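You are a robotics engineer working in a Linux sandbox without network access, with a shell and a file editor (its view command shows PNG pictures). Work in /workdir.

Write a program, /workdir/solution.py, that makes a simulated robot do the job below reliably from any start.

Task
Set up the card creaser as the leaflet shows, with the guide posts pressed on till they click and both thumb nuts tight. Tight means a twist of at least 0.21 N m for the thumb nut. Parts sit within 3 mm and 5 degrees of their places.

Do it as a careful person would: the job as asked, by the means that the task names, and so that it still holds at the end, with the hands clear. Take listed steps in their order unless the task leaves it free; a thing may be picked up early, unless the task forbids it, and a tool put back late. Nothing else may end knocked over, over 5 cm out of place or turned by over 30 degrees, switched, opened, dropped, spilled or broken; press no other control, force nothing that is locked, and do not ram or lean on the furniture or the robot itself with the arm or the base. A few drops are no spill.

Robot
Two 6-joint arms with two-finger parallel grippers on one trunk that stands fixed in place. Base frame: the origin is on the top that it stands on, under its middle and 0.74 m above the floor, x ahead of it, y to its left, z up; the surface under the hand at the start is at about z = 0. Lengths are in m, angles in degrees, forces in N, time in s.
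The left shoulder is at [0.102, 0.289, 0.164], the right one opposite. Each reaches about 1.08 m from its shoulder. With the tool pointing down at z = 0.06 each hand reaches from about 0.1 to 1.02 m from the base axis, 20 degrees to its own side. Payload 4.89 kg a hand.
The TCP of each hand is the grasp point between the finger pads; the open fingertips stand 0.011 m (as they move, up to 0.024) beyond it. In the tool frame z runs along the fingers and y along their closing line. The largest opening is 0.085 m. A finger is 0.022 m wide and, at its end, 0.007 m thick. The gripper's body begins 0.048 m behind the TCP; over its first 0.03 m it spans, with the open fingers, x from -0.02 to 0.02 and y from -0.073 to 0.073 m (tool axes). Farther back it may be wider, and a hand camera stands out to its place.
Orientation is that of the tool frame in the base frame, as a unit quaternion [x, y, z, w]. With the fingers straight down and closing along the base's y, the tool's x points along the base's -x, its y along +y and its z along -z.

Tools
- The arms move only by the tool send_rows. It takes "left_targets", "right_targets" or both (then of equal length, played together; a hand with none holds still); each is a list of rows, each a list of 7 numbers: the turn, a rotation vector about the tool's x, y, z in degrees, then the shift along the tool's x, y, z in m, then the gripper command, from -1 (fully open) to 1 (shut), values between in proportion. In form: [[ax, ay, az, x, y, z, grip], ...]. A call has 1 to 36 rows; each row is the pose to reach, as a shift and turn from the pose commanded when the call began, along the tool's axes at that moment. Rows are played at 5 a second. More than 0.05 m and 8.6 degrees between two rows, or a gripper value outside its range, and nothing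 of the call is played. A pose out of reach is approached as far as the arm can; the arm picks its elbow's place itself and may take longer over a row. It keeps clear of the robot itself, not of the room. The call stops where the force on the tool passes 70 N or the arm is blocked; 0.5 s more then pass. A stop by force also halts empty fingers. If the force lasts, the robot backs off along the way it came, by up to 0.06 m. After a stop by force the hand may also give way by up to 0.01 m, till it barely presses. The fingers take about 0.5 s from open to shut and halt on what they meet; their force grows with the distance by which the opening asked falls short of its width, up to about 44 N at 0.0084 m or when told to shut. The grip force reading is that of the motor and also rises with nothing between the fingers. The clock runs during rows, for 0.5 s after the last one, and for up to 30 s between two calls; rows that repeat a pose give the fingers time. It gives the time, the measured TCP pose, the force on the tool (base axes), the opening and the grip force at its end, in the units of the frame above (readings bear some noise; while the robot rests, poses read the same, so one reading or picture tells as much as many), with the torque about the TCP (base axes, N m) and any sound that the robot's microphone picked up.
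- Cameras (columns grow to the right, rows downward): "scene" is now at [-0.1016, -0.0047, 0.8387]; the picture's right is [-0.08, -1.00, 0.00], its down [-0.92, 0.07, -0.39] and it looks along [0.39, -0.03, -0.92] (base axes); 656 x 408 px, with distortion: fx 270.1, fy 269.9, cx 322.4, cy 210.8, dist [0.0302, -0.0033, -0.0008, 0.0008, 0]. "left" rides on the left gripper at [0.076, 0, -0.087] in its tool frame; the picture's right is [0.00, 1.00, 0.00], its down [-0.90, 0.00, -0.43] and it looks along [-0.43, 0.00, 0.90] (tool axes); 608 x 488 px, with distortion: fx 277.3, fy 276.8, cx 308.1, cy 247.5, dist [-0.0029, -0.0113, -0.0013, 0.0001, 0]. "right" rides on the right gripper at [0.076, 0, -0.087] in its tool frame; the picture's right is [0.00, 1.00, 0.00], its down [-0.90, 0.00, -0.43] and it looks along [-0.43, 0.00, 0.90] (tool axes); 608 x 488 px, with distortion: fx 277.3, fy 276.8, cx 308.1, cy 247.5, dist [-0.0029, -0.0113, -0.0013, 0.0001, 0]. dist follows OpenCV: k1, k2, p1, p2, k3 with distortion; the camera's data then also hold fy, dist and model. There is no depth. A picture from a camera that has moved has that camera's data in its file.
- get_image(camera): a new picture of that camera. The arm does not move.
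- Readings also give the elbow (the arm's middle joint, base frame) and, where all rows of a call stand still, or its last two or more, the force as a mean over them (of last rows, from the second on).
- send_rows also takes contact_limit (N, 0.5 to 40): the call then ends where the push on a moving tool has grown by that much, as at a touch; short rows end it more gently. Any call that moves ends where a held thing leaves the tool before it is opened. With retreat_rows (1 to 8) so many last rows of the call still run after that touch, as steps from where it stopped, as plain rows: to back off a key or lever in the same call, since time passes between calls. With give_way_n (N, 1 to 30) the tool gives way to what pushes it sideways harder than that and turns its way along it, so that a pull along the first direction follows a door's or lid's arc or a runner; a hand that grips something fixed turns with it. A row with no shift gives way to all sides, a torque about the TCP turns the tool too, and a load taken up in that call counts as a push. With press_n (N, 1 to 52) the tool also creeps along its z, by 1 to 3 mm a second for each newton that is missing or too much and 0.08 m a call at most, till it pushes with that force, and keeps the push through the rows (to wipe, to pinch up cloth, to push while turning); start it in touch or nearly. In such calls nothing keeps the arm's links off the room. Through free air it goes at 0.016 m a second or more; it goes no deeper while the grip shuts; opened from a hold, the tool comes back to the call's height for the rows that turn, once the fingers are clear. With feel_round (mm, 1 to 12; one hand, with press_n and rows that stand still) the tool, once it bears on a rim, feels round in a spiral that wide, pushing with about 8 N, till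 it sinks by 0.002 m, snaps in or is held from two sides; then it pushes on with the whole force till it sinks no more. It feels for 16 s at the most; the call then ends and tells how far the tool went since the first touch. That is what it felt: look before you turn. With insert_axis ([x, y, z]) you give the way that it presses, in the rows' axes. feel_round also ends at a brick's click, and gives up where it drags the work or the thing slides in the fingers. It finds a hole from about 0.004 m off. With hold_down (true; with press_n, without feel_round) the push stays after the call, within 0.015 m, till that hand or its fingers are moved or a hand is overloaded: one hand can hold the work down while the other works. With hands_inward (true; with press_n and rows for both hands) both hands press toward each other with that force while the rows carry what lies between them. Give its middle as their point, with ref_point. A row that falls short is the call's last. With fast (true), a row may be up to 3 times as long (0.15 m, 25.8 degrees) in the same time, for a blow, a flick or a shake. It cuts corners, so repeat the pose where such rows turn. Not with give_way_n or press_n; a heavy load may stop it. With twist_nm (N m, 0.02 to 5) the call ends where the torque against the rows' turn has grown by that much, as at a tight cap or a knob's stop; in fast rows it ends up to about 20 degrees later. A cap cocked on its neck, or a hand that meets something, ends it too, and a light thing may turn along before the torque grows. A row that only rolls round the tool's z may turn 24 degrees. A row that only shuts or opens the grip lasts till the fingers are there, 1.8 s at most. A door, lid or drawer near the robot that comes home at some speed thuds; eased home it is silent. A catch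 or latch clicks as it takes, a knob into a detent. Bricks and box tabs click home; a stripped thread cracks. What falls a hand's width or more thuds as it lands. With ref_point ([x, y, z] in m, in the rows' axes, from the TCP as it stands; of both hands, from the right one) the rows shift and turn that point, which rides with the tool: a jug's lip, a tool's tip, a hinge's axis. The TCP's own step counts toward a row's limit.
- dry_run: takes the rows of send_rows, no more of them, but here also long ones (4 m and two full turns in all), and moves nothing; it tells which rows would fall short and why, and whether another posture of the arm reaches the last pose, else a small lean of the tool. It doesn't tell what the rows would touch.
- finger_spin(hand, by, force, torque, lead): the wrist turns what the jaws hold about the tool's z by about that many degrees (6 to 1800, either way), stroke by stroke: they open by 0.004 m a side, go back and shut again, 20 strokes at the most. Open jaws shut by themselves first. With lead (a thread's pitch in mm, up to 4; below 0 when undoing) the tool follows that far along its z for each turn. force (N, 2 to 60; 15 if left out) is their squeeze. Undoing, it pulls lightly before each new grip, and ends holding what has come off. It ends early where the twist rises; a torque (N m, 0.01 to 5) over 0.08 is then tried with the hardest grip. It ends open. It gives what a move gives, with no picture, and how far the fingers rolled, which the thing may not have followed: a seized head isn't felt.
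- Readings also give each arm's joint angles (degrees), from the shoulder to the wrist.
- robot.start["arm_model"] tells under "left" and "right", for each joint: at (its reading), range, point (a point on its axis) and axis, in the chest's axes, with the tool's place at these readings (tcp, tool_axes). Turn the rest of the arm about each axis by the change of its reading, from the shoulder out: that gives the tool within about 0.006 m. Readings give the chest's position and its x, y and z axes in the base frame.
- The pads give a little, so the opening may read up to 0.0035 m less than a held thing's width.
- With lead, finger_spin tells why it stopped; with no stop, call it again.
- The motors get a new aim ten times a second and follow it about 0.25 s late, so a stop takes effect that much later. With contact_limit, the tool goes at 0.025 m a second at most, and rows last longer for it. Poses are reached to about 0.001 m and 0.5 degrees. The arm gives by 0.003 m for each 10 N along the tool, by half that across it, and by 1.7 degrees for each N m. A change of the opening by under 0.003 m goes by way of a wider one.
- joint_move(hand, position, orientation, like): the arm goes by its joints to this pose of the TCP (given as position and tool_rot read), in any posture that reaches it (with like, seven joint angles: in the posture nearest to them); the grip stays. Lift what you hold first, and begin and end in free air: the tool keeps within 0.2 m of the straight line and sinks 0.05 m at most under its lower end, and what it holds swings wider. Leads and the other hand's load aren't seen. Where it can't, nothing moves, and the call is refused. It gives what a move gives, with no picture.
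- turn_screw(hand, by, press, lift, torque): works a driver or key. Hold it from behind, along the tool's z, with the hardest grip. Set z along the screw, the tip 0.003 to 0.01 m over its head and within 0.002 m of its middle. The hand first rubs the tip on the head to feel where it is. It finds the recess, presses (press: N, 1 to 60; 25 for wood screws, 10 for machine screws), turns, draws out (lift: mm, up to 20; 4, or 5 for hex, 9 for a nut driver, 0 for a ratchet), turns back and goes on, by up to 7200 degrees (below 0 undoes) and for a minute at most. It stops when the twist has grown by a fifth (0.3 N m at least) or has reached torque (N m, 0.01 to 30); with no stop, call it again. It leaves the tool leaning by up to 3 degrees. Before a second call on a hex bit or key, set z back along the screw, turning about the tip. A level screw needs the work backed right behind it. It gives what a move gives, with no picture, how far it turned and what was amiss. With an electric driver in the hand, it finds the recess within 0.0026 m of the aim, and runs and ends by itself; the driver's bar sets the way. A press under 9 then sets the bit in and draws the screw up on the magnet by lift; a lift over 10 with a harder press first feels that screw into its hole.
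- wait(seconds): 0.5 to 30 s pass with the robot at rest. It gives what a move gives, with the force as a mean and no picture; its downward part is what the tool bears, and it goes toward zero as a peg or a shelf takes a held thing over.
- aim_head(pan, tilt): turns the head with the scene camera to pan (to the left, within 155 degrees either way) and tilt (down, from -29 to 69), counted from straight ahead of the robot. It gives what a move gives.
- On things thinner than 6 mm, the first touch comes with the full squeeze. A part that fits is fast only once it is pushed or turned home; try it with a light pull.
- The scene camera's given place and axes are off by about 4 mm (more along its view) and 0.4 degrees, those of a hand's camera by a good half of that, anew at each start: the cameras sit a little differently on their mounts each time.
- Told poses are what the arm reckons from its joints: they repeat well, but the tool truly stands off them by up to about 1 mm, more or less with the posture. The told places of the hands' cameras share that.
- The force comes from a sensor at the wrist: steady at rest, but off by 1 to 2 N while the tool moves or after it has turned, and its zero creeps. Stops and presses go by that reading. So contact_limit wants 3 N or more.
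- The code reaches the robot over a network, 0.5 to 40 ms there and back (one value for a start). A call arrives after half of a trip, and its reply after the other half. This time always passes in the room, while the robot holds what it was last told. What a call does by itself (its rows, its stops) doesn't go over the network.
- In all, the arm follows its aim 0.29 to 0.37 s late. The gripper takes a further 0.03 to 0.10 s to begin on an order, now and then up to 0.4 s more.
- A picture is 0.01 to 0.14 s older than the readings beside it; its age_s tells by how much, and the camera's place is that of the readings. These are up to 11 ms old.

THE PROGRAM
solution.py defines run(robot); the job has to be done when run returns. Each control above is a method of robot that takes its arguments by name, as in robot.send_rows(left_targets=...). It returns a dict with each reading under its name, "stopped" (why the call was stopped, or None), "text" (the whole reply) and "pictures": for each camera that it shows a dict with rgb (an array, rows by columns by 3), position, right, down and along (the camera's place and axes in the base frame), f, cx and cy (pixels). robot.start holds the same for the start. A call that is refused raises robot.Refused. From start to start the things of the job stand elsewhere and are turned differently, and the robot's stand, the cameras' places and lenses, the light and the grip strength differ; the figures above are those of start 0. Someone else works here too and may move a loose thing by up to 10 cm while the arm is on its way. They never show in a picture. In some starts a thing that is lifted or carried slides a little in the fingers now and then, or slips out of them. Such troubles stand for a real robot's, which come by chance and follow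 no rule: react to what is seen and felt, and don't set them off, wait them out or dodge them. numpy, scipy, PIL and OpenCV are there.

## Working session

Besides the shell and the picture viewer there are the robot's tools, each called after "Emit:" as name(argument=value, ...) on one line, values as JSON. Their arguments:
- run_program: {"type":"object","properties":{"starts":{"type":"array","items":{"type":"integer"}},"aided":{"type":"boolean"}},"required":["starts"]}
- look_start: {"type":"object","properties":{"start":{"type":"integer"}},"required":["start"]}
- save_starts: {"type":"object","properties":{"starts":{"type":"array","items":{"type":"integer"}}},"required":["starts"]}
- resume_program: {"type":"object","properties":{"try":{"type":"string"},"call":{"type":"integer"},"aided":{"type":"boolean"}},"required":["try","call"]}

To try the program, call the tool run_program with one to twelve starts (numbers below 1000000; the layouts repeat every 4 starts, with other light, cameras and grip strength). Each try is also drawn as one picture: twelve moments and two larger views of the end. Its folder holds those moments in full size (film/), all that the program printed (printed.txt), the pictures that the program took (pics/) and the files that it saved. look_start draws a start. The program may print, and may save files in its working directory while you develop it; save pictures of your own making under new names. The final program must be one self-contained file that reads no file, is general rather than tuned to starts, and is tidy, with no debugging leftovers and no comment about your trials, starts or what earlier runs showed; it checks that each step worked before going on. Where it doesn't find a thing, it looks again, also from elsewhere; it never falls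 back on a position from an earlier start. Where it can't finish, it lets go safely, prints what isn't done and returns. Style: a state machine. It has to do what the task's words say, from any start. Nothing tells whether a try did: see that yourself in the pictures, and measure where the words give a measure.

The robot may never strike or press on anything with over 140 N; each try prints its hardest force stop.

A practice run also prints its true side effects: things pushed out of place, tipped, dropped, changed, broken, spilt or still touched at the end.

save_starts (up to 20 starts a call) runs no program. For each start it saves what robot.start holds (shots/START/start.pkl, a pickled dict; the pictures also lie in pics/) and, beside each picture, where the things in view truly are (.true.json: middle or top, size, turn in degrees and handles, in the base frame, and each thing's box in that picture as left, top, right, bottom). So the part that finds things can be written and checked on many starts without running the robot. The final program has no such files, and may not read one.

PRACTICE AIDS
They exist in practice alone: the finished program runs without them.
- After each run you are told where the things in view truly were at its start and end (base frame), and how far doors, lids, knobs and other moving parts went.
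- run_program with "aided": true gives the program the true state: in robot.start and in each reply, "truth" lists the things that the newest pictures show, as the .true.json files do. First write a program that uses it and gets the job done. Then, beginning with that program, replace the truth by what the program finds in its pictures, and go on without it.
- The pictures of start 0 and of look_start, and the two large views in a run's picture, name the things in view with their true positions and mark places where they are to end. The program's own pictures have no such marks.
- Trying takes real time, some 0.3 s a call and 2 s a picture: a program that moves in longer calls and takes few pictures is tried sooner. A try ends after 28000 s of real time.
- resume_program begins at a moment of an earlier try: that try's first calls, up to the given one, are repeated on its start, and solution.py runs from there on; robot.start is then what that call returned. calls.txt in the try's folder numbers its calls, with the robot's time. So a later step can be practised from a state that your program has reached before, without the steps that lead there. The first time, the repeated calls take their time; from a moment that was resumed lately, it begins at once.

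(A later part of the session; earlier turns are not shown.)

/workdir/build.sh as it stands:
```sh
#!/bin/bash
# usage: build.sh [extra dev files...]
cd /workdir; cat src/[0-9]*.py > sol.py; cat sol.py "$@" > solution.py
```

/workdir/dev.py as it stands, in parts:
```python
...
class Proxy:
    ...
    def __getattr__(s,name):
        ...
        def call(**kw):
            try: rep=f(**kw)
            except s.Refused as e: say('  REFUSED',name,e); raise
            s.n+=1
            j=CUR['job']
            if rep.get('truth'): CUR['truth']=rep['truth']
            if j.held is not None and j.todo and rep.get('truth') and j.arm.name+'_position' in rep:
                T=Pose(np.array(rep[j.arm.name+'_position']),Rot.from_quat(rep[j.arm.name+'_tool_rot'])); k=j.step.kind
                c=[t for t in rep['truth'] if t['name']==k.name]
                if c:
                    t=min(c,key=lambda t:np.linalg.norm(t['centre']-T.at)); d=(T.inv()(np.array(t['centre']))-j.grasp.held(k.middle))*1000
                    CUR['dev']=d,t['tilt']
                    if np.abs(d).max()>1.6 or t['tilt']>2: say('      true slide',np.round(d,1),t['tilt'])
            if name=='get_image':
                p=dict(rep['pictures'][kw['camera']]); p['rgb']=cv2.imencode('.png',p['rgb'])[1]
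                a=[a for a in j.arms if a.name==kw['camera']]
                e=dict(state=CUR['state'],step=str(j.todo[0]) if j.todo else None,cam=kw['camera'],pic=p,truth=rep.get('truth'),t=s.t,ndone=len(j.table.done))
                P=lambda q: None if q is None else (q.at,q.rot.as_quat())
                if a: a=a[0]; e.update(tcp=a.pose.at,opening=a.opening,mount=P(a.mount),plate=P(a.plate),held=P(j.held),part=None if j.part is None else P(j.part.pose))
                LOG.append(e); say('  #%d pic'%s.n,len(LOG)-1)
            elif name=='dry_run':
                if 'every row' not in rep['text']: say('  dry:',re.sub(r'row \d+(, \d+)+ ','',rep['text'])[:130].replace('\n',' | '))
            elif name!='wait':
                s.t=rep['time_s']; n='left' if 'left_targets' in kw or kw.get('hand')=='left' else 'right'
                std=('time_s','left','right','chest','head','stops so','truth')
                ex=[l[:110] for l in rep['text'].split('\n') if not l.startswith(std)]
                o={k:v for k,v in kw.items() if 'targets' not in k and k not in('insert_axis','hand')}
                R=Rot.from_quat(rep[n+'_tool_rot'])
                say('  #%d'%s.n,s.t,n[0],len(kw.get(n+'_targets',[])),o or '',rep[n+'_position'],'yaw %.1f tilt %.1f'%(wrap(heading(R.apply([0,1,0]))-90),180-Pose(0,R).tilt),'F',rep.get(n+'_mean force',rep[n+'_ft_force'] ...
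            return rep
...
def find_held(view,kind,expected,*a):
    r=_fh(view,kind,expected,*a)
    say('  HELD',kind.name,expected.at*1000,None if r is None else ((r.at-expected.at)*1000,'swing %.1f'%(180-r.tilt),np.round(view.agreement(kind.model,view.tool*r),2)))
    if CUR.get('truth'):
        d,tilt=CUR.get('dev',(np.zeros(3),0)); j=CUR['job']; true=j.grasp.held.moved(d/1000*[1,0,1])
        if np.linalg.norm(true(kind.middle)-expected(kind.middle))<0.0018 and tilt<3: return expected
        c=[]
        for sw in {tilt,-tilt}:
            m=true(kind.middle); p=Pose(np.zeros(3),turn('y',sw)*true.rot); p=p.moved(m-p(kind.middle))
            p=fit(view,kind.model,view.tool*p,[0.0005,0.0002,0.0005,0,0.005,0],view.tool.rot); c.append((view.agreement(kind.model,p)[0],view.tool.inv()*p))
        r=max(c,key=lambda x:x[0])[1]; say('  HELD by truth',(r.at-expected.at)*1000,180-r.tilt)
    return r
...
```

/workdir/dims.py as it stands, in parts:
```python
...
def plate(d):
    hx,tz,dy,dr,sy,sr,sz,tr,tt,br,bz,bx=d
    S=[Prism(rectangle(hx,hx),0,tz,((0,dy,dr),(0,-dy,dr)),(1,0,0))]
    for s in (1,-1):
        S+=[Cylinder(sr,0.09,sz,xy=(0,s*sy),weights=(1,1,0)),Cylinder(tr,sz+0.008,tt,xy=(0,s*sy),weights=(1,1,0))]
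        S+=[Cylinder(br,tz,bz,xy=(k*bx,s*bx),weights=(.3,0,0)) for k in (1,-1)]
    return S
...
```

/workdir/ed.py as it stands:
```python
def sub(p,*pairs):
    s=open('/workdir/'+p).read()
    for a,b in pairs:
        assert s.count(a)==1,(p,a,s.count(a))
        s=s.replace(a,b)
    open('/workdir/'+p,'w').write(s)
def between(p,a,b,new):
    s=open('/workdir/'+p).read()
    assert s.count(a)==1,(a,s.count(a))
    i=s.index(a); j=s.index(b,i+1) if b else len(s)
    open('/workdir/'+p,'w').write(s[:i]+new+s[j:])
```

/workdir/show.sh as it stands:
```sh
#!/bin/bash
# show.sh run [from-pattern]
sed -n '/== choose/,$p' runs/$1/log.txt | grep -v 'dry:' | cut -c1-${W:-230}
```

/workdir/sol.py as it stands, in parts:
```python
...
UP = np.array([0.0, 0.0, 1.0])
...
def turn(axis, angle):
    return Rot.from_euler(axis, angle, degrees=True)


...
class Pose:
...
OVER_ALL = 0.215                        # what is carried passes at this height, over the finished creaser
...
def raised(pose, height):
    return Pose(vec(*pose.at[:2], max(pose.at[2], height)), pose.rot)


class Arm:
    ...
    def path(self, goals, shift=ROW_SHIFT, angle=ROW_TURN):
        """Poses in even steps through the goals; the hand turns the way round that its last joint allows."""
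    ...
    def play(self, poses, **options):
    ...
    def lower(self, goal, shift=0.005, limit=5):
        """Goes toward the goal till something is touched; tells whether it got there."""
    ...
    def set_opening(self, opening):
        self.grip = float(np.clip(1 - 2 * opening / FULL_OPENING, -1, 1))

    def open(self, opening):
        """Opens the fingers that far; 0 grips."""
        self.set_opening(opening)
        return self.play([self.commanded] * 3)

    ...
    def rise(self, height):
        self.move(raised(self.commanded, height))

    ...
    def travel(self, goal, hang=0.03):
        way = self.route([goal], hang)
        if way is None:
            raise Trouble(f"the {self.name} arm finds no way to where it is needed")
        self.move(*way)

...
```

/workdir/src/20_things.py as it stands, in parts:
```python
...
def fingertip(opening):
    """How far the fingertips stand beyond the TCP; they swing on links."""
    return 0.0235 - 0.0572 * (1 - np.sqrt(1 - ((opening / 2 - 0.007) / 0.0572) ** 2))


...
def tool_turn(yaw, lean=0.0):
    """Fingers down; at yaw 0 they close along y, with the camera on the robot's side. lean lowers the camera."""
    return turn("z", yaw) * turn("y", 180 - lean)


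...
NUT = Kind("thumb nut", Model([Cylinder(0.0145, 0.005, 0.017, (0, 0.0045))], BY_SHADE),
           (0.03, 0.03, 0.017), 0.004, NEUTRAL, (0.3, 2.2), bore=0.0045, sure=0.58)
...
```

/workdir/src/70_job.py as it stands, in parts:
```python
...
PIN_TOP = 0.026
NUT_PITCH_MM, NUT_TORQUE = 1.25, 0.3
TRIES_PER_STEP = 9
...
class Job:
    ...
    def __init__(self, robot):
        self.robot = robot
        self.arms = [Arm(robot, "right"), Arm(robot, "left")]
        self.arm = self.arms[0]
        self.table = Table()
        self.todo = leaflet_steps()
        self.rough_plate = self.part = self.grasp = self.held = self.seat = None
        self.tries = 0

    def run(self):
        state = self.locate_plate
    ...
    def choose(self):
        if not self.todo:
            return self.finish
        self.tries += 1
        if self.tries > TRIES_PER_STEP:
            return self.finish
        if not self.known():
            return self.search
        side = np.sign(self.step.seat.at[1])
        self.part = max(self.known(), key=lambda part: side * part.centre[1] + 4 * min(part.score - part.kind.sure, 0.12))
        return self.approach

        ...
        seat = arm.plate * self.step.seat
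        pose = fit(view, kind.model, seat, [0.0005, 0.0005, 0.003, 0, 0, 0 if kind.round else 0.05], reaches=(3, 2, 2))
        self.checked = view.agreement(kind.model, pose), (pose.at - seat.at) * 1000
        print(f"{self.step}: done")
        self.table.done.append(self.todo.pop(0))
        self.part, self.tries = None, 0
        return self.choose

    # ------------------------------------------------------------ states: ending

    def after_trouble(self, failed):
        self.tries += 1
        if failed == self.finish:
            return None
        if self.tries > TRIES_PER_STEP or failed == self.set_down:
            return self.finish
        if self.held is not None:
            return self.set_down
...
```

```bash
cd /workdir; ./show.sh 014_start20 | grep -v "^  part\|pic [0-9]" | grep "==\ \(fit\|set\|draw\|lost\|search\|tight\)\|HELD\|CHECK\|slide\|>>\|press_n\|stopped\|JUDGE\|heard" | sed 's/stopped in row/row/; s/the force on the tool changed.*//; s/array//g; s/  */ /g' | cut -c1-190
```

```text
 JUDGE [-0.0471 0.3123 0. ] [0.69 1. ]
 HELD guide post [-0.2505 0. 45.8993] (([-0.2812, 0.2626, -0. ]), 'swing 0.0', ([0.37, 0.54]))
== fit_part guide post on the black side 1
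 true slide [-1.8 -0.1 0.1] 0
 true slide [-1.9 -0.3 0.3] 0
 #69 110.7 r 11 {'contact_limit': 4} [0.3008, 0.0379, 0.0676] yaw 79.4 tilt 0.2 F [-0.3, 0.1, 0.1] Tz 0.0 w 0.02 ['row 8 (right hand): 
 #70 111.8 r 6 {'contact_limit': 4} [0.3007, 0.0379, 0.0674] yaw 79.4 tilt 0.2 F [-0.1, -0.5, -0.3] Tz 0.01 w 0.02 ['row 3 (right hand): 
 #71 113.8 r 7 {'press_n': 16} [0.3004, 0.0377, 0.0601] yaw 79.4 tilt 0.1 F [-4.37, -3.16, 13.39] Tz 0.02 w 0.02 ['heard: snap']
>> guide post on the black side: done
 CHECK ((0.9520613052290067, 1.0), ([-0.0569, -0.1855, 1.3272]))
 JUDGE [0.0845 0.1377 0. ] [0.76 1. ]
 HELD guide post [ 0.2388 0. 45.3974] (([-0.3539, 0.0922, 0. ]), 'swing 0.0', ([0.41, 0.53]))
== fit_part guide post on the amber side 1
 #99 159.1 r 11 {'contact_limit': 4} [0.3006, 0.0594, 0.0667] yaw -79.6 tilt 0.1 F [-0.8, 0.8, -0.3] Tz 0.0 w 0.0196 ['row 8 (right hand): 
 #100 160.8 r 6 {'contact_limit': 4} [0.3005, 0.0597, 0.0596] yaw -79.4 tilt 0.3 F [0.3, 4.6, -2.4] Tz 0.0 w 0.0196 ['heard: snap', 'row 6 (right hand): 
>> guide post on the amber side: done
 CHECK ((0.8685608344320748, 1.0), ([-0.0666, 0.3712, 1.0197]))
 JUDGE [-0.0784 -0.0456 0. ] [0.61 1. ]
 HELD card guide [-0.1926 0. 42.3003] (([-0.2823, 0.078 , 0. ]), 'swing 0.0', ([0.63, 0.74]))
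== fit_part card guide 1
 #128 206.6 l 11 {'contact_limit': 4} [0.189, 0.05, 0.0563] yaw -90.3 tilt 0.0 F [0.0, 0.3, 0.4] Tz -0.02 w 0.0241 ['row 11 (left hand): 
 #129 207.8 l 2 {'contact_limit': 4} [0.189, 0.0505, 0.0563] yaw -90.3 tilt 0.0 F [0.4, 0.2, 0.2] Tz 0.0 w 0.0241 ['row 2 (left hand): 
>> card guide: done
 CHECK ((0.7022295101398492, 1.0), ([-0.1482, 0.2278, 0.5039]))
 JUDGE [0.0965 0.293 0. ] [0.9 1. ]
 HELD red spacer [-0.0396 0. 47.5 ] (([-0.0561, 0.0713, 0. ]), 'swing 0.0', ([0.73, 0.77]))
== fit_part red spacer on the amber side 1
 #152 232.5 l 19 {'contact_limit': 4} [0.2454, 0.0754, 0.2109] yaw -89.8 tilt 0.2 F [0.4, 0.2, -0.7] Tz -0.03 w 0.0278 ['row 4 (left hand): 
 true slide [-0.5 -0.3 82.7] 0
>> red spacer on the amber side: done
 CHECK ((0.6672336926867886, 1.0), ([-0.1665, -0.1376, 0.832 ]))
 JUDGE [0.047 0.4433 0. ] [0.89 1. ]
 HELD red spacer [-0.3222 0. 47.3983] (([-0.0902, 0.1866, -0. ]), 'swing 0.0', ([0.68, 0.73]))
== fit_part red spacer on the black side 1
 true slide [-1.3 -0.2 82.2] 0
 #179 272.6 r 3 [0.2451, 0.0234, 0.1438] yaw 89.8 tilt 0.2 F [-0.27, -0.02, 0.3] Tz 0.01 w 0.0363 ['heard: thud']
>> red spacer on the black side: done
 CHECK ((0.569120537298509, 1.0), ([-0.6332, 0.2699, 2.625 ]))
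 JUDGE [-0.0332 -0.4849 0. ] [0.86 1. ]
 HELD grooved wheel [ 0.5224 0. 22.7016] (([-0.0488, 0.043 , 0. ]), 'swing 0.0', ([0.76, 0.78]))
 HELD by truth [-2.5411 -0.0107 1.8712] 1.0961988592296734
 HELD grooved wheel [-2.0186 -0.0107 24.5727] (([-0.0042, -0.0177, 0. ]), 'swing 1.1', ([0.72, 0.81]))
 HELD by truth [ 0.7296 -0.0266 -0.7648] 1.7390709790343521
== fit_part grooved wheel on the black side 1
 true slide [-1.7 -0.1 0.2] 2
 #205 298.9 r 13 {'contact_limit': 4} [0.2449, 0.0218, 0.1867] yaw 90.2 tilt 1.9 F [-0.2, -0.2, -0.6] Tz -0.01 w 0.0492 ['row 4 (right hand): 
 #206 299.9 r 11 {'contact_limit': 4} [0.2449, 0.0218, 0.1865] yaw 90.2 tilt 1.9 F [0.3, 0.2, -0.9] Tz 0.0 w 0.0492 ['row 3 (right hand): 
 true slide [-1.6 -0.7 -0.3] 0
 #207 324.5 r 3 {'press_n': 10, 'feel_round': 3} [0.2442, 0.0215, 0.1422] yaw 87.6 tilt 3.3 F [-0.12, 2.13, 4.74] Tz 0.03 w 0.0492 ['the right tool went since the first touch: [-0.0005, -0.0
 true slide [ 2.5 -0.5 68.6] 0
>> grooved wheel on the black side: done
 CHECK ((0.3547593624505857, 1.0), ([-0.3105, -0.0129, -0.0075]))
 JUDGE [0.03 0.0084 0. ] [0.85 1. ]
 true slide [ 1.8 0.2 -1. ] 0
 true slide [ 1.7 -0. -0.9] 0
 HELD ridged wheel [ 0.57 0. 22.2973] (([0.1574, 0.0169, 0. ]), 'swing 0.0', ([0.88, 0.88]))
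== fit_part ridged wheel on the amber side 1
 true slide [ 1.8 -0. -0.9] 0
 true slide [ 1.7 0.2 -1.1] 4
 #234 363.8 r 13 {'contact_limit': 4} [0.2448, 0.0743, 0.1855] yaw -90.2 tilt 0.2 F [-0.6, 0.7, -2.4] Tz -0.02 w 0.0496 ['row 4 (right hand): 
 true slide [ 1.7 0.2 -1.3] 4
 #235 364.7 r 11 {'contact_limit': 4} [0.2448, 0.0743, 0.1853] yaw -90.2 tilt 0.2 F [0.2, 0.0, -1.1] Tz -0.01 w 0.0496 ['row 2 (right hand): 
 #236 373.8 r 3 {'press_n': 10, 'feel_round': 3} [0.2446, 0.0738, 0.1426] yaw -90.2 tilt 0.1 F [-0.24, -3.14, 1.97] Tz 0.01 w 0.0496 ['the right tool went since the first touch: [-0.0001, -0
 true slide [ 1.1 0.3 68.7] 0
>> ridged wheel on the amber side: done
 CHECK ((0.7267034031884225, 1.0), ([-0.4488, -0.4002, 0.4559]))
 JUDGE [ 0.1857 -0.158 0. ] [0.9 1. ]
 HELD blue spacer [ 0.921 0. 70.6977] (([-0.0561, -0.0569, -0. ]), 'swing 0.0', ([0.8 , 0.75]))
== fit_part blue spacer on the amber side 1
 true slide [ 0.4 -0.5 7.4] 0
>> blue spacer on the amber side: done
 CHECK ((0.6551225434031892, 1.0), ([-0.0477, 0.113 , 0.6193]))
 JUDGE [-0.0637 0.0187 0. ] [0.87 1. ]
 HELD blue spacer [ 0.193 0. 72.0995] (([-0.1534, 0.1082, -0. ]), 'swing 0.0', ([0.74, 0.76]))
== fit_part blue spacer on the black side 1
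 true slide [0.1 0.1 8.1] 0
>> blue spacer on the black side: done
 CHECK ((0.6731170426330993, 1.0), ([0.1537, 0.1484, 1.4986]))
 JUDGE [-0.0827 -0.4786 0. ] [0.74 1. ]
 HELD grooved wheel [ 1.2421 0. 22.6979] (([-0.0116, 0.0259, 0. ]), 'swing 0.0', ([0.78, 0.79]))
== fit_part grooved wheel on the black side 1
 #314 487.8 r 11 {'contact_limit': 4} [0.245, 0.0245, 0.1861] yaw 90.0 tilt 0.0 F [-0.2, -0.1, -0.7] Tz 0.0 w 0.0492 ['row 4 (right hand): 
 #315 490.4 r 9 {'contact_limit': 4} [0.2449, 0.0245, 0.1555] yaw 90.0 tilt 0.0 F [-0.1, -0.2, 0.8] Tz 0.01 w 0.0492 ['row 9 (right hand): 
>> grooved wheel on the black side: done
 CHECK ((0.6418074821171799, 1.0), ([-0.2197, -0.1286, 0.2667]))
 JUDGE [-0.3382 -0.1762 0. ] [0.85 1. ]
 true slide [ 2.2 0.7 -0.7] 0
 true slide [ 2. -0.2 -0.8] 0
 HELD ridged wheel [ 1.389 0. 22.4974] (([ 0.1902, 0.0243, -0. ]), 'swing 0.0', ([0.89, 0.87]))
== fit_part ridged wheel on the amber side 1
 true slide [ 2. -0.2 -0.8] 0
 true slide [ 1.9 0.7 -0.4] 0
 true slide [ 1.9 -0. 0. ] 1
 #347 530.0 r 11 {'contact_limit': 4} [0.2451, 0.0731, 0.1556] yaw -90.0 tilt 0.3 F [0.3, 0.2, -1.7] Tz 0.0 w 0.05 ['row 11 (right hand): 
 true slide [ 1.8 -0.2 -0.1] 1
 #348 531.0 r 1 {'contact_limit': 4} [0.2452, 0.0732, 0.1555] yaw -90.0 tilt 0.2 F [-0.9, -1.0, 0.6] Tz 0.0 w 0.05 ['row 1 (right hand): 
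 true slide [ 1.9 -0.1 -0.2] 0
>> ridged wheel on the amber side: done
 CHECK ((0.737495540350289, 1.0), ([ 0.0722, -0.6552, -0.5408]))
 JUDGE [ 0.0934 -0.0822 0. ] [0.91 1. ]
 HELD yellow spacer [-0.7954 0. 25.2957] (([ 0.1577, -0.0822, 0. ]), 'swing 0.0', ([0.75, 0.73]))
== fit_part yellow spacer on the amber side 2
 #382 572.9 l 7 {'contact_limit': 4} [0.245, 0.0755, 0.1719] yaw -90.0 tilt 0.2 F [-0.5, 0.3, 0.2] Tz -0.02 w 0.0281 ['row 7 (left hand): 
 #383 573.9 l 1 {'contact_limit': 4} [0.2449, 0.0756, 0.1719] yaw -90.0 tilt 0.2 F [0.1, 0.0, 0.3] Tz 0.01 w 0.0281 ['row 1 (left hand): 
>> yellow spacer on the amber side: done
 CHECK ((0.7201590381973809, 1.0), ([-0.3625, -0.049 , 0.8805]))
 JUDGE [-0.0981 0.3914 0. ] [0.89 1. ]
 HELD yellow spacer [-0.3817 0. 24.7012] (([0.0203, 0.0161, 0. ]), 'swing 0.0', ([0.64, 0.72]))
== fit_part yellow spacer on the black side 1
 #408 604.9 r 7 {'contact_limit': 4} [0.2448, 0.0232, 0.1797] yaw 89.8 tilt 0.3 F [0.2, 0.0, -0.2] Tz -0.01 w 0.0281 ['row 6 (right hand): 
 #409 606.3 r 3 {'contact_limit': 4} [0.2447, 0.0231, 0.1713] yaw 89.9 tilt 0.3 F [-0.4, 0.8, 0.5] Tz 0.02 w 0.0281 ['row 3 (right hand): 
>> yellow spacer on the black side: done
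 CHECK ((0.6751719836058001, 1.0), ([-0.4668, -0.2385, 0.511 ]))
 JUDGE [-0.0812 0.3894 0. ] [0.88 1. ]
 HELD bridge bar [-0.1856 0. 24.7001] (([ 1.1277, 0.0871, -1.2513]), 'swing 0.4', ([0.87, 0.81]))
== fit_part bridge bar 1
 #432 632.0 r 18 {'contact_limit': 4} [0.2446, 0.0487, 0.2143] yaw 90.1 tilt 0.3 F [-0.1, 1.7, -1.5] Tz -0.03 w 0.0281 ['row 6 (right hand): 
 #433 633.9 r 14 {'contact_limit': 4} [0.2448, 0.0488, 0.2052] yaw 90.1 tilt 0.2 F [-0.1, 0.5, -1.0] Tz 0.01 w 0.0281 ['row 7 (right hand): 
 #434 636.0 r 7 {'press_n': 10} [0.2452, 0.0487, 0.1903] yaw 90.0 tilt 0.0 F [-0.31, 3.55, 1.67] Tz -0.01 w 0.0281 
>> bridge bar: done
 CHECK ((0.7660500447914697, 1.0), ([ 0.1825, -0.733 , 1.7285]))
 JUDGE [0.8461 0.0896 0. ] [0.8 1. ]
 true slide [ 2.3 0.4 -0.7] 1
 true slide [ 2.3 0.4 -0.8] 1
 HELD thumb nut [ 0.0089 0. 26.7001] (([ 0.4813, 0.038 , -0. ]), 'swing 0.0', ([0.56, 0.75]))
 HELD by truth [ 1.3957 0.0396 -0.8702] 1.09998659672803
== set_down thumb nut on the amber side 1
 true slide [ 2.1 0.5 -0.2] 2
 true slide [ 2.2 0.5 -0.9] 2
 HELD thumb nut [ 1.4046 0.0396 25.83 ] (([0.0274, 0.1369, 0. ]), 'swing 1.1', ([0.7 , 0.73]))
 true slide [ 2. -0.1 -0.8] 1
 #463 677.0 r 11 {'contact_limit': 4} [0.3001, 0.2193, 0.0267] yaw -90.3 tilt 1.0 F [-0.2, 0.2, 0.3] Tz -0.01 w 0.0296 ['row 11 (right hand): 
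 true slide [ 2.1 0. -0.9] 1
 #464 678.1 r 2 {'contact_limit': 4} [0.3, 0.2192, 0.0266] yaw -90.3 tilt 1.0 F [0.1, -0.2, 0.3] Tz 0.0 w 0.0292 ['row 2 (right hand): 
 true slide [ 2. -0.1 -0.9] 0
 JUDGE [-0.2004 -0.2473 0. ] [0.87 1. ]
 HELD thumb nut [ 0.3121 0. 26.4984] (([-0.1962, 0.2075, -0. ]), 'swing 0.0', ([0.76, 0.77]))
== fit_part thumb nut on the amber side 2
 #487 711.4 l 7 {'contact_limit': 4} [0.245, 0.0746, 0.2117] yaw -90.2 tilt 0.1 F [-0.2, -0.2, 0.7] Tz -0.02 w 0.0292 ['row 7 (left hand): 
== tighten thumb nut on the amber side 2
 #489 713.4 l 3 {'press_n': 6} [0.245, 0.0746, 0.2117] yaw -90.2 tilt 0.2 F [-0.9, 0.85, 4.95] Tz 0.01 w 0.0292 
 #492 869.5 l 0 {'by': 1200, 'force': 15, 'torque': 0.3, 'lead': 1.25} [0.2454, 0.0751, 0.2039] yaw -56.5 tilt 0.5 F [1.06, -1.14, 0.07] Tz -0.05 w 0.0444 ['fingers rolled: 280.0', 'strokes:
>> thumb nut on the amber side: done
 CHECK ((0.8758524267945741, 1.0), ([ 0.2312, -0.8864, 0.5029]))
 JUDGE [0.0434 0.0061 0. ] [0.61 1. ]
 HELD thumb nut [-0.1004 0. 27.3006] (([ 0.3565, -0.0413, -0.2594]), 'swing 2.7', ([0.69, 0.75]))
== fit_part thumb nut on the black side 1
 #517 902.3 l 7 {'contact_limit': 4} [0.245, 0.0243, 0.2129] yaw 89.8 tilt 0.2 F [0.4, 0.1, 0.3] Tz -0.01 w 0.0296 ['row 7 (left hand): 
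== tighten thumb nut on the black side 1
 #519 904.3 l 3 {'press_n': 6} [0.245, 0.0243, 0.2129] yaw 89.7 tilt 0.3 F [-0.88, 0.82, 4.94] Tz -0.03 w 0.0296 
 #522 1055.5 l 0 {'by': 1200, 'force': 15, 'torque': 0.3, 'lead': 1.25} [0.2451, 0.0246, 0.2043] yaw -122.3 tilt 0.5 F [-7.68, 10.91, -3.02] Tz 0.06 w 0.0444 ['fingers rolled: 82.0', 'stroke
>> thumb nut on the black side: done
 CHECK ((0.8953950414782256, 1.0), ([-0.5106, -0.8682, 0.0271]))
>> the card creaser is set upgrep: warning: stray \ before white space
```

View /workdir/runs/014_start20/film.png

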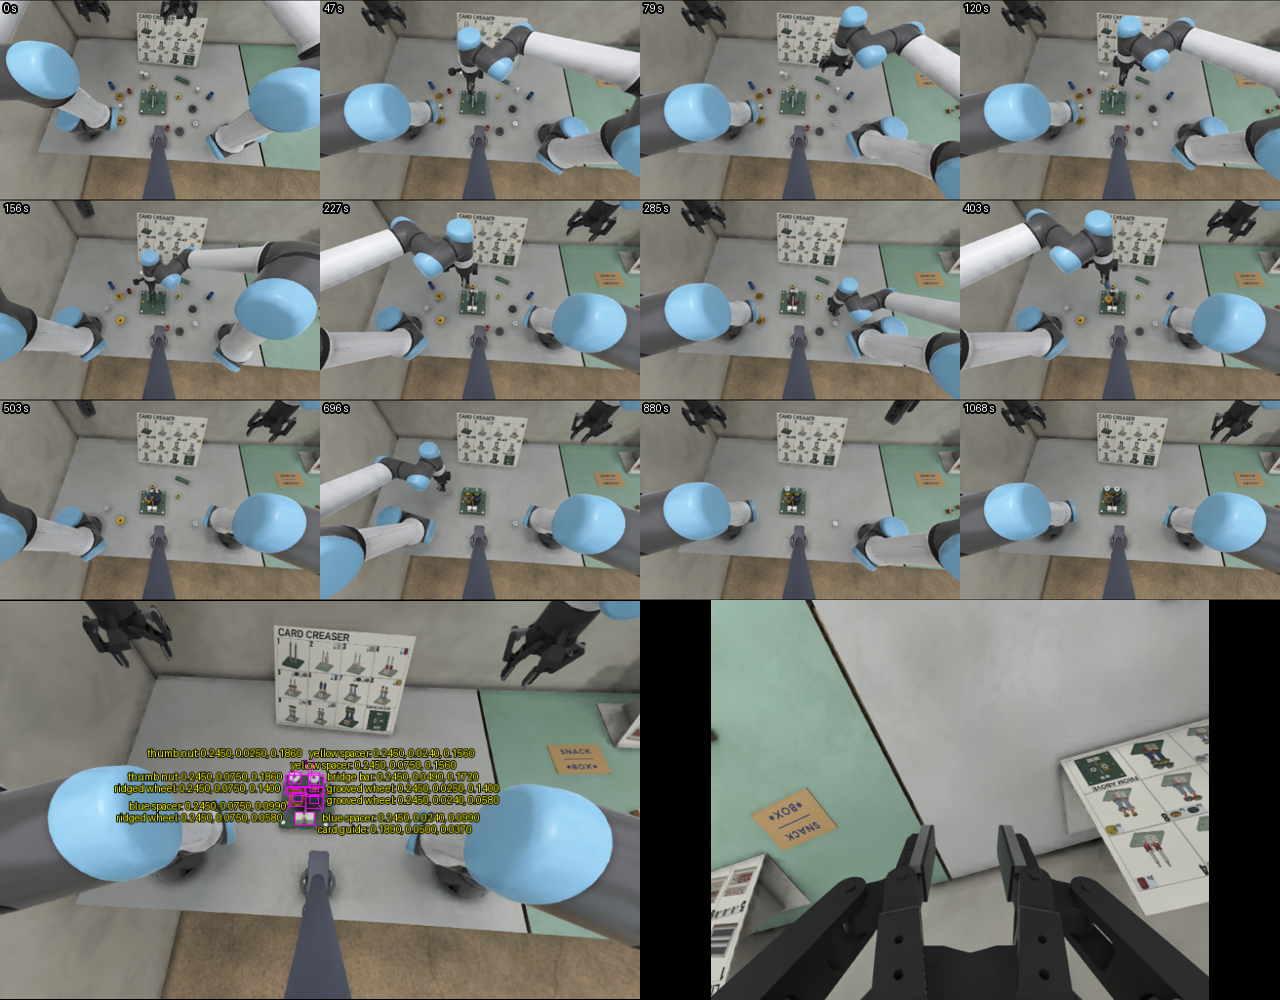

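```bash
cd /workdir && sed -n '/== tighten thumb nut on the black/,/== check/p' runs/014_start20/log.txt | cut -c1-420; python3 - <<'EOF'
from ed import *
sub('src/70_job.py',
("NUT_PITCH_MM, NUT_TORQUE = 1.25, 0.3","NUT_PITCH_MM = 1.25\nNUT_TORQUE, PROOF_TORQUE = 0.3, 0.26     # in N m; 0.21 counts as tight"),
('''        if not self.todo:
            return self.finish
        self.tries += 1
''','''        if not self.todo:
            return self.prove_tight
        self.tries += 1
'''),
("        self.tries = 0\n\n    def run","        self.unproven = [step for step in self.todo if step.kind is NUT]\n        self.tries = 0\n\n    def run"),
('''    # ------------------------------------------------------------ states: ending
''','''    def prove_tight(self):
        """With both nuts on, takes hold of each again and measures the twist that it stands."""
        if not self.unproven:
            return self.finish
        arm, step = self.arm, self.unproven[0]
        width = NUT.size[0]
        tool = Pose(arm.plate(step.seat.at) + UP * (NUT.grip + fingertip(width)),
                    tool_turn(arm.plate.yaw - 90 * np.sign(step.seat.at[1])))
        arm.set_opening(width + 0.01)
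        arm.travel(raised(tool, OVER_ALL + 0.03))
        arm.lower(tool)
        arm.open(0)
        turned = arm.commanded * Pose(np.zeros(3), turn("z", 20))
        tight = abs(arm.opening - width) < 0.003 and arm.play(arm.path([turned], angle=1), twist_nm=PROOF_TORQUE)["stopped"]
        arm.open(width + 0.01)
        arm.rise(OVER_ALL + 0.03)
        self.unproven.pop(0)
        return self.prove_tight

    # ------------------------------------------------------------ states: ending
'''))
sub('dev.py',("<0.0018 and tilt<3: return expected","<0.003 and tilt<3: return r if r is not None and np.linalg.norm(r.at-expected.at)<0.001 else expected"),
("np.abs(d).max()>1.6 or t['tilt']>2","np.abs(d).max()>2.6 or t['tilt']>4"),
("ex=[l[:110] for l","ex=[l.replace('the force on the tool changed by as much as was asked','TOUCH').replace('; the commanded pose now lies on the row\\'s line, as far along as the tool got','')[:130] for l"))
EOF
./build.sh dev.py; python3 -c "import solution"
```

```text
== tighten thumb nut on the black side 1
  #519 904.3 l 3 {'press_n': 6} [0.245, 0.0243, 0.2129] yaw 89.7 tilt 0.3 F [-0.88, 0.82, 4.94] Tz -0.03 w 0.0296 
  #520 970.6 l 0 {'by': 1200, 'force': 15, 'torque': 0.3, 'lead': 1.25} [0.2447, 0.0245, 0.2092] yaw 159.8 tilt 0.8 F [-7.73, 11.77, -4.03] Tz 0.07 w 0.0448 ['fingers rolled: 1190.0', 'strokes: 7']
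  #521 1033.1 l 0 {'by': 1200, 'force': 15, 'torque': 0.3, 'lead': 1.25} [0.2452, 0.0243, 0.205] yaw 159.4 tilt 0.8 F [-8.01, 11.34, -3.59] Tz 0.07 w 0.0451 ['fingers rolled: 900.0', 'strokes: 6']
  #522 1055.5 l 0 {'by': 1200, 'force': 15, 'torque': 0.3, 'lead': 1.25} [0.2451, 0.0246, 0.2043] yaw -122.3 tilt 0.5 F [-7.68, 10.91, -3.02] Tz 0.06 w 0.0444 ['fingers rolled: 82.0', 'strokes: 3', 'stopped: the twist at the wrist rose to the torque asked for']
  #523 1056.3 l 1  [0.2446, 0.0249, 0.245] yaw -122.3 tilt 0.5 F [-7.8, 11.1, -3.6] Tz 0.05 w 0.0444 
== check thumb nut on the black side 1
```

Emit:
run_program(starts=[21,22,23,24,25,26,27,28], aided=true)

```text
start 21: the program ran to its end; ended at 161 s after 124 calls; force stops 0; side effects: none; picture: runs/015_start21/film.png
truly, at the start (base frame, m): red spacer middle [0.068, 0.1, 0.019], turned -100.0 degrees; ridged wheel middle [0.104, 0.166, 0.007], turned -80.0 degrees; blue spacer middle [0.381, 0.35, 0.034], turned -64.0 degrees; ridged wheel middle [0.27, 0.277, 0.007], turned -93.0 degrees; yellow spacer middle [0.184, 0.181, 0.009], turned -125.0 degrees; red spacer middle [0.089, -0.028, 0.019], turned -100.0 degrees; grooved wheel middle [0.084, -0.103, 0.007], turned -63.0 degrees; blue spacer middle [0.258, -0.3, 0.034], turned -89.0 degrees; grooved wheel middle [0.352, -0.162, 0.007], turned -90.0 degrees; yellow spacer middle [0.214, -0.148, 0.009], turned -117.0 degrees; card guide middle [0.416, 0.189, 0.023], turned -69.0 degrees; bridge bar middle [0.363, -0.021, 0.006], turned -114.0 degrees; guide post middle [0.321, 0.373, 0.024], turned -60.0 degrees; guide post middle [0.265, -0.199, 0.024], turned -129.0 degrees; thumb nut middle [0.17, -0.295, 0.009],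 turned -69.0 degrees; leaflet middle [0.599, 0.123, 0.133], turned -77.0 degrees
truly, at the end (base frame, m): red spacer middle [0.068, 0.1, 0.019], turned -100.0 degrees; ridged wheel middle [0.104, 0.166, 0.007], turned -80.0 degrees; blue spacer middle [0.381, 0.35, 0.034], turned -64.0 degrees; ridged wheel middle [0.27, 0.277, 0.007], turned -93.0 degrees; yellow spacer middle [0.184, 0.181, 0.009], turned -125.0 degrees; red spacer middle [0.089, -0.028, 0.019], turned -100.0 degrees; grooved wheel middle [0.084, -0.103, 0.007], turned -63.0 degrees; blue spacer middle [0.258, -0.3, 0.034], turned -89.0 degrees; grooved wheel middle [0.352, -0.162, 0.007], turned -90.0 degrees; yellow spacer middle [0.214, -0.148, 0.009], turned -117.0 degrees; card guide middle [0.416, 0.189, 0.023], turned -69.0 degrees; bridge bar middle [0.363, -0.021, 0.006], turned -114.0 degrees; guide post middle [0.321, 0.373, 0.024], turned -60.0 degrees; thumb nut middle [0.133, 0.293, 0.009], turned -106.0 degrees; guide post middle [0.265, -0.199, 0.024], turned -129.0 degrees; leaflet middle [0.599, 0.123, 0.133], turned -77.0 degrees
not done: guide post on the black side, guide post on the amber side, card guide, red spac

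start 22: the program ran to its end; ended at 157 s after 123 calls; force stops 0; side effects: none; picture: runs/015_start22/film.png
truly, at the start (base frame, m): red spacer middle [0.085, 0.085, 0.019], turned -66.0 degrees; ridged wheel middle [0.176, 0.276, 0.007], turned -90.0 degrees; blue spacer middle [0.37, 0.298, 0.034], turned -90.0 degrees; ridged wheel middle [0.264, 0.291, 0.007], turned -92.0 degrees; yellow spacer middle [0.324, 0.198, 0.009], turned -91.0 degrees; red spacer middle [0.065, -0.058, 0.019], turned -115.0 degrees; grooved wheel middle [0.099, -0.135, 0.007], turned -116.0 degrees; blue spacer middle [0.361, -0.195, 0.034], turned -70.0 degrees; grooved wheel middle [0.32, -0.12, 0.007], turned -102.0 degrees; yellow spacer middle [0.239, -0.096, 0.009], turned -88.0 degrees; card guide middle [0.405, 0.119, 0.023], turned -71.0 degrees; bridge bar middle [0.403, -0.04, 0.006], turned -121.0 degrees; guide post middle [0.201, 0.224, 0.024], turned -78.0 degrees; guide post middle [0.294, -0.236, 0.024], turned -67.0 degrees; thumb nut middle [0.2, -0.24, 0.009], turned -95.0 degrees; leaflet middle [0.636, 0.163, 0.133], turned -93.0 degrees
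truly, at the end (base frame, m): red spacer middle [0.085, 0.085, 0.019], turned -66.0 degrees; ridged wheel middle [0.176, 0.276, 0.007], turned -90.0 degrees; blue spacer middle [0.37, 0.298, 0.034], turned -90.0 degrees; ridged wheel middle [0.264, 0.291, 0.007], turned -92.0 degrees; yellow spacer middle [0.324, 0.198, 0.009], turned -91.0 degrees; red spacer middle [0.065, -0.058, 0.019], turned -115.0 degrees; grooved wheel middle [0.099, -0.135, 0.007], turned -116.0 degrees; blue spacer middle [0.361, -0.195, 0.034], turned -70.0 degrees; grooved wheel middle [0.32, -0.12, 0.007], turned -102.0 degrees; yellow spacer middle [0.239, -0.096, 0.009], turned -88.0 degrees; card guide middle [0.405, 0.119, 0.023], turned -71.0 degrees; bridge bar middle [0.403, -0.04, 0.006], turned -121.0 degrees; guide post middle [0.201, 0.224, 0.024], turned -78.0 degrees; thumb nut middle [0.103, 0.274, 0.009], turned -59.0 degrees; guide post middle [0.294, -0.236, 0.024], turned -67.0 degrees; thumb nut middle [0.2, -0.24, 0.009], turned -95.0 degrees
not done: guide post on the black side, guide post on the amber side, card guide, red spac

start 23: the program ran to its end; ended at 1182 s after 646 calls; force stops 0; side effects: none; picture: runs/015_start23/film.png
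truly, at the start (base frame, m): red spacer middle [0.127, 0.088, 0.019], turned -67.0 degrees; ridged wheel middle [0.084, 0.188, 0.007], turned -62.0 degrees; blue spacer middle [0.353, 0.39, 0.034], turned -88.0 degrees; ridged wheel middle [0.2, 0.272, 0.007], turned -118.0 degrees; yellow spacer middle [0.27, 0.175, 0.009], turned -79.0 degrees; red spacer middle [0.116, -0.048, 0.019], turned -86.0 degrees; grooved wheel middle [0.173, -0.208, 0.007], turned -108.0 degrees; blue spacer middle [0.399, -0.277, 0.034], turned -122.0 degrees; grooved wheel middle [0.267, -0.179, 0.007], turned -61.0 degrees; yellow spacer middle [0.283, -0.1, 0.009], turned -75.0 degrees; card guide middle [0.356, 0.156, 0.023], turned -70.0 degrees; bridge bar middle [0.424, -0.034, 0.006], turned -119.0 degrees; guide post middle [0.421, 0.246, 0.024], turned -121.0 degrees; thumb nut middle [0.171, 0.345, 0.009], turned -102.0 degrees; guide post middle [0.35, -0.218, 0.024], turned -93.0 degrees; thumb nut middle [0.106, -0.203, 0.009], turned -104.0 degrees
truly, at the end (base frame, m): ridged wheel middle [0.245, 0.075, 0.14], turned -123.0 degrees; blue spacer middle [0.245, 0.075, 0.099], turned -88.0 degrees; ridged wheel middle [0.245, 0.075, 0.058], turned -159.0 degrees; red spacer middle [0.245, 0.024, 0.032], turned -112.0 degrees; grooved wheel middle [0.245, 0.024, 0.058], turned -67.0 degrees; blue spacer middle [0.245, 0.025, 0.099], turned -124.0 degrees; grooved wheel middle [0.245, 0.024, 0.14], turned -62.0 degrees; card guide middle [0.189, 0.05, 0.037], turned -90.0 degrees; bridge bar middle [0.245, 0.05, 0.172], turned -90.0 degrees; thumb nut middle [0.245, 0.075, 0.186], turned -129.0 degrees; thumb nut middle [0.245, 0.025, 0.186], turned -87.0 degrees
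finishing: the right arm finds no way to where it is needed
finishing: the right arm finds no way to where it is needed
finishing: the right arm finds no way to where it is needed
finishing: the right arm finds no way to where it is needed
finishing: the right arm finds no way to where it is needed
finishing: the right arm finds no way to where it is needed
finishing: the right arm finds no way to where it is needed
finishing: the right arm finds no way to where it is needed
finishing: the right arm finds no way to where it is needed
finishing: the right arm finds no way to where it is needed
the card creaser is set up

start 24: the program ran to its end; ended at 1034 s after 519 calls; force stops 0; side effects: none; picture: runs/015_start24/film.png
truly, at the start (base frame, m): red spacer middle [0.313, 0.21, 0.019], turned -97.0 degrees; ridged wheel middle [0.114, 0.239, 0.007], turned -68.0 degrees; blue spacer middle [0.338, 0.328, 0.034], turned -90.0 degrees; ridged wheel middle [0.276, 0.272, 0.007], turned -84.0 degrees; yellow spacer middle [0.361, 0.061, 0.009], turned -104.0 degrees; red spacer middle [0.084, -0.046, 0.019], turned -122.0 degrees; grooved wheel middle [0.068, -0.119, 0.007], turned -103.0 degrees; blue spacer middle [0.301, -0.308, 0.034], turned -114.0 degrees; grooved wheel middle [0.216, -0.203, 0.007], turned -121.0 degrees; yellow spacer middle [0.295, -0.111, 0.009], turned -122.0 degrees; card guide middle [0.44, 0.124, 0.023], turned -105.0 degrees; bridge bar middle [0.424, -0.14, 0.006], turned -115.0 degrees; guide post middle [0.199, 0.246, 0.024], turned -89.0 degrees; guide post middle [0.343, -0.232, 0.024], turned -93.0 degrees; thumb nut middle [0.12, -0.213, 0.009], turned -70.0 degrees; leaflet middle [0.646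, -0.035, 0.133], turned -93.0 degrees
truly, at the end (base frame, m): ridged wheel middle [0.245, 0.075, 0.14], turned -158.0 degrees; blue spacer middle [0.245, 0.075, 0.099], turned -90.0 degrees; ridged wheel middle [0.245, 0.075, 0.058], turned -170.0 degrees; yellow spacer middle [0.245, 0.075, 0.156], turned -29.0 degrees; grooved wheel middle [0.245, 0.025, 0.14], turned -102.0 degrees; blue spacer middle [0.245, 0.025, 0.099], turned -112.0 degrees; grooved wheel middle [0.245, 0.025, 0.058], turned -127.0 degrees; yellow spacer middle [0.245, 0.025, 0.156], turned -122.0 degrees; card guide middle [0.189, 0.05, 0.037], turned -90.0 degrees; bridge bar middle [0.245, 0.05, 0.172], turned -90.0 degrees; guide post middle [0.301, 0.06, 0.038], turned -124.0 degrees; thumb nut middle [0.245, 0.075, 0.186], turned 165.0 degrees; guide post middle [0.301, 0.039, 0.038], turned -103.0 degrees; thumb nut middle [0.245, 0.025, 0.186], turned -49.0 degrees
finishing: the left arm finds no way to where it is needed
finishing: the left arm finds no way to where it is needed
finishing: the left arm finds no way to where it is needed
finishing: the left arm finds no way to where it is needed
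finishing: the left arm finds no way to where it is needed
finishing: the left arm finds no way to where it is needed
finishing: the left arm finds no way to where it is needed
finishing: the left arm finds no way to where it is needed
finishing: the left arm finds no way to where it is needed
finishing: the left arm finds no way to where it is needed
the card creaser is set up

start 25: the program ran to its end; ended at 348 s after 175 calls; force stops 0; side effects: none; picture: runs/015_start25/film.png
truly, at the start (base frame, m): red spacer middle [0.068, 0.1, 0.019], turned -100.0 degrees; ridged wheel middle [0.104, 0.166, 0.007], turned -80.0 degrees; blue spacer middle [0.381, 0.35, 0.034], turned -64.0 degrees; ridged wheel middle [0.27, 0.277, 0.007], turned -93.0 degrees; yellow spacer middle [0.184, 0.181, 0.009], turned -125.0 degrees; red spacer middle [0.089, -0.028, 0.019], turned -100.0 degrees; grooved wheel middle [0.084, -0.103, 0.007], turned -63.0 degrees; blue spacer middle [0.258, -0.3, 0.034], turned -89.0 degrees; grooved wheel middle [0.352, -0.162, 0.007], turned -90.0 degrees; yellow spacer middle [0.214, -0.148, 0.009], turned -117.0 degrees; card guide middle [0.416, 0.189, 0.023], turned -69.0 degrees; bridge bar middle [0.363, -0.021, 0.006], turned -114.0 degrees; guide post middle [0.321, 0.373, 0.024], turned -60.0 degrees; guide post middle [0.265, -0.199, 0.024], turned -129.0 degrees; thumb nut middle [0.17, -0.295, 0.009], turned -69.0 degrees; leaflet middle [0.599, 0.123, 0.133], turned -77.0 degrees
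truly, at the end (base frame, m): red spacer middle [0.068, 0.1, 0.019], turned -100.0 degrees; ridged wheel middle [0.104, 0.166, 0.007], turned -80.0 degrees; blue spacer middle [0.381, 0.35, 0.034], turned -64.0 degrees; ridged wheel middle [0.27, 0.277, 0.007], turned -93.0 degrees; yellow spacer middle [0.184, 0.181, 0.009], turned -125.0 degrees; red spacer middle [0.089, -0.028, 0.019], turned -100.0 degrees; grooved wheel middle [0.084, -0.103, 0.007], turned -63.0 degrees; blue spacer middle [0.258, -0.3, 0.034], turned -89.0 degrees; grooved wheel middle [0.352, -0.162, 0.007], turned -90.0 degrees; yellow spacer middle [0.214, -0.148, 0.009], turned -117.0 degrees; card guide middle [0.416, 0.189, 0.023], turned -69.0 degrees; bridge bar middle [0.363, -0.021, 0.006], turned -114.0 degrees; guide post middle [0.42, 0.08, 0.024], turned -112.0 degrees; guide post middle [0.301, 0.039, 0.038], turned -141.0 degrees; leaflet middle [0.599, 0.123, 0.133], turned -77.0 degrees
guide post on the black side: the right hand didn't get where it was sent
guide post on the black side: it didn't go on, trying again
guide post on the black side: it didn't go on, trying again
guide post on the black side: it didn't go on, trying again
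guide post on the black side: it didn't go on, trying again
guide post on the black side: it didn't go on, trying again
not done: guide post on the black side, guide post on the amber side, card guide, red spac

start 26: the program ran to its end; ended at 1023 s after 539 calls; force stops 0; side effects: none; picture: runs/015_start26/film.png
truly, at the start (base frame, m): red spacer middle [0.085, 0.085, 0.019], turned -66.0 degrees; ridged wheel middle [0.176, 0.276, 0.007], turned -90.0 degrees; blue spacer middle [0.37, 0.298, 0.034], turned -90.0 degrees; ridged wheel middle [0.264, 0.291, 0.007], turned -92.0 degrees; yellow spacer middle [0.324, 0.198, 0.009], turned -91.0 degrees; red spacer middle [0.065, -0.058, 0.019], turned -115.0 degrees; grooved wheel middle [0.099, -0.135, 0.007], turned -116.0 degrees; blue spacer middle [0.361, -0.195, 0.034], turned -70.0 degrees; grooved wheel middle [0.32, -0.12, 0.007], turned -102.0 degrees; yellow spacer middle [0.239, -0.096, 0.009], turned -88.0 degrees; card guide middle [0.405, 0.119, 0.023], turned -71.0 degrees; bridge bar middle [0.403, -0.04, 0.006], turned -121.0 degrees; guide post middle [0.201, 0.224, 0.024], turned -78.0 degrees; guide post middle [0.294, -0.236, 0.024], turned -67.0 degrees; thumb nut middle [0.2, -0.24, 0.009], turned -95.0 degrees; leaflet middle [0.636, 0.163, 0.133], turned -93.0 degrees
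truly, at the end (base frame, m): ridged wheel middle [0.245, 0.075, 0.14], turned -153.0 degrees; blue spacer middle [0.245, 0.075, 0.099], turned -90.0 degrees; ridged wheel middle [0.245, 0.075, 0.058], turned -138.0 degrees; yellow spacer middle [0.245, 0.075, 0.156], turned -92.0 degrees; grooved wheel middle [0.245, 0.025, 0.058], turned -118.0 degrees; blue spacer middle [0.245, 0.025, 0.099], turned -72.0 degrees; grooved wheel middle [0.245, 0.025, 0.14], turned -102.0 degrees; yellow spacer middle [0.245, 0.025, 0.156], turned -87.0 degrees; card guide middle [0.189, 0.05, 0.037], turned -90.0 degrees; bridge bar middle [0.245, 0.05, 0.172], turned -90.0 degrees; guide post middle [0.301, 0.06, 0.038], turned -97.0 degrees; thumb nut middle [0.245, 0.075, 0.186], turned -99.0 degrees; guide post middle [0.301, 0.039, 0.038], turned -57.0 degrees; thumb nut middle [0.245, 0.025, 0.186], turned -72.0 degrees; leaflet middle [0.636, 0.163, 0.133], turned -93.0 degrees
ridged wheel on the amber side: the right hand didn't get where it was sent
ridged wheel on the amber side: it slipped out of the fingers
finishing: the left arm finds no way to where it is needed
finishing: the left arm finds no way to where it is needed
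finishing: the left arm finds no way to where it is needed
finishing: the left arm finds no way to where it is needed
finishing: the left arm finds no way to where it is needed
finishing: the left arm finds no way to where it is needed
finishing: the left arm finds no way to where it is needed
finishing: the left arm finds no way to where it is needed
finishing: the left arm finds no way to where it is needed
finishing: the left arm finds no way to where it is needed
the card creaser is set up

start 27: the program ran to its end; ended at 271 s after 187 calls; force stops 0; side effects: none; picture: runs/015_start27/film.png
truly, at the start (base frame, m): red spacer middle [0.127, 0.088, 0.019], turned -67.0 degrees; ridged wheel middle [0.084, 0.188, 0.007], turned -62.0 degrees; blue spacer middle [0.353, 0.39, 0.034], turned -88.0 degrees; ridged wheel middle [0.2, 0.272, 0.007], turned -118.0 degrees; yellow spacer middle [0.27, 0.175, 0.009], turned -79.0 degrees; red spacer middle [0.116, -0.048, 0.019], turned -86.0 degrees; grooved wheel middle [0.173, -0.207, 0.007], turned -108.0 degrees; blue spacer middle [0.399, -0.277, 0.034], turned -122.0 degrees; grooved wheel middle [0.267, -0.179, 0.007], turned -61.0 degrees; yellow spacer middle [0.283, -0.1, 0.009], turned -75.0 degrees; card guide middle [0.356, 0.157, 0.023], turned -70.0 degrees; bridge bar middle [0.424, -0.034, 0.006], turned -119.0 degrees; guide post middle [0.421, 0.246, 0.024], turned -120.0 degrees; guide post middle [0.35, -0.218, 0.024], turned -93.0 degrees; thumb nut middle [0.106, -0.203, 0.009], turned -104.0 degrees; leaflet middle [0.626, -0.049, 0.133], turned -92.0 degrees
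truly, at the end (base frame, m): red spacer middle [0.127, 0.088, 0.019], turned -67.0 degrees; ridged wheel middle [0.084, 0.188, 0.007], turned -62.0 degrees; blue spacer middle [0.353, 0.39, 0.034], turned -88.0 degrees; ridged wheel middle [0.2, 0.272, 0.007], turned -118.0 degrees; yellow spacer middle [0.27, 0.175, 0.009], turned -79.0 degrees; red spacer middle [0.116, -0.048, 0.019], turned -86.0 degrees; grooved wheel middle [0.173, -0.207, 0.007], turned -108.0 degrees; blue spacer middle [0.399, -0.277, 0.034], turned -122.0 degrees; grooved wheel middle [0.267, -0.179, 0.007], turned -61.0 degrees; yellow spacer middle [0.283, -0.1, 0.009], turned -75.0 degrees; card guide middle [0.356, 0.157, 0.023], turned -70.0 degrees; bridge bar middle [0.424, -0.034, 0.006], turned -119.0 degrees; guide post middle [0.421, 0.246, 0.024], turned -120.0 degrees; thumb nut middle [0.171, 0.345, 0.009], turned -102.0 degrees; guide post middle [0.301, 0.039, 0.038], turned -102.0 degrees; thumb nut middle [0.106, -0.203, 0.009], turned -104.0 degrees
not done: guide post on the amber side, card guide, red spacer on the amber side, red spac

start 28: the program ran to its end; ended at 1150 s after 574 calls; force stops 0; side effects: none; picture: runs/015_start28/film.png
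truly, at the start (base frame, m): red spacer middle [0.313, 0.21, 0.019], turned -97.0 degrees; ridged wheel middle [0.114, 0.239, 0.007], turned -68.0 degrees; blue spacer middle [0.338, 0.328, 0.034], turned -90.0 degrees; ridged wheel middle [0.276, 0.272, 0.007], turned -84.0 degrees; yellow spacer middle [0.361, 0.061, 0.009], turned -104.0 degrees; red spacer middle [0.084, -0.046, 0.019], turned -122.0 degrees; grooved wheel middle [0.068, -0.119, 0.007], turned -103.0 degrees; blue spacer middle [0.302, -0.308, 0.034], turned -114.0 degrees; grooved wheel middle [0.216, -0.203, 0.007], turned -121.0 degrees; yellow spacer middle [0.295, -0.111, 0.009], turned -122.0 degrees; card guide middle [0.44, 0.125, 0.023], turned -105.0 degrees; bridge bar middle [0.424, -0.14, 0.006], turned -115.0 degrees; guide post middle [0.199, 0.246, 0.024], turned -89.0 degrees; guide post middle [0.343, -0.232, 0.024], turned -93.0 degrees; thumb nut middle [0.12, -0.213, 0.009], turned -70.0 degrees; leaflet middle [0.646, -0.035, 0.133], turned -93.0 degrees
truly, at the end (base frame, m): ridged wheel middle [0.245, 0.076, 0.14], turned -158.0 degrees; blue spacer middle [0.245, 0.075, 0.099], turned -90.0 degrees; ridged wheel middle [0.245, 0.075, 0.058], turned -171.0 degrees; red spacer middle [0.245, 0.025, 0.032], turned -161.0 degrees; grooved wheel middle [0.245, 0.025, 0.14], turned -103.0 degrees; blue spacer middle [0.245, 0.025, 0.099], turned -112.0 degrees; grooved wheel middle [0.245, 0.025, 0.058], turned -129.0 degrees; card guide middle [0.189, 0.05, 0.037], turned -90.0 degrees; bridge bar middle [0.245, 0.051, 0.172], turned -90.0 degrees; thumb nut middle [0.245, 0.075, 0.186], turned 166.0 degrees; thumb nut middle [0.245, 0.025, 0.186], turned -48.0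 degrees
finishing: the right arm finds no way to where it is needed
finishing: the right arm finds no way to where it is needed
finishing: the right arm finds no way to where it is needed
finishing: the right arm finds no way to where it is needed
finishing: the right arm finds no way to where it is needed
finishing: the right arm finds no way to where it is needed
finishing: the right arm finds no way to where it is needed
finishing: the right arm finds no way to where it is needed
finishing: the right arm finds no way to where it is needed
finishing: the right arm finds no way to where it is needed
the card creaser is set up
```

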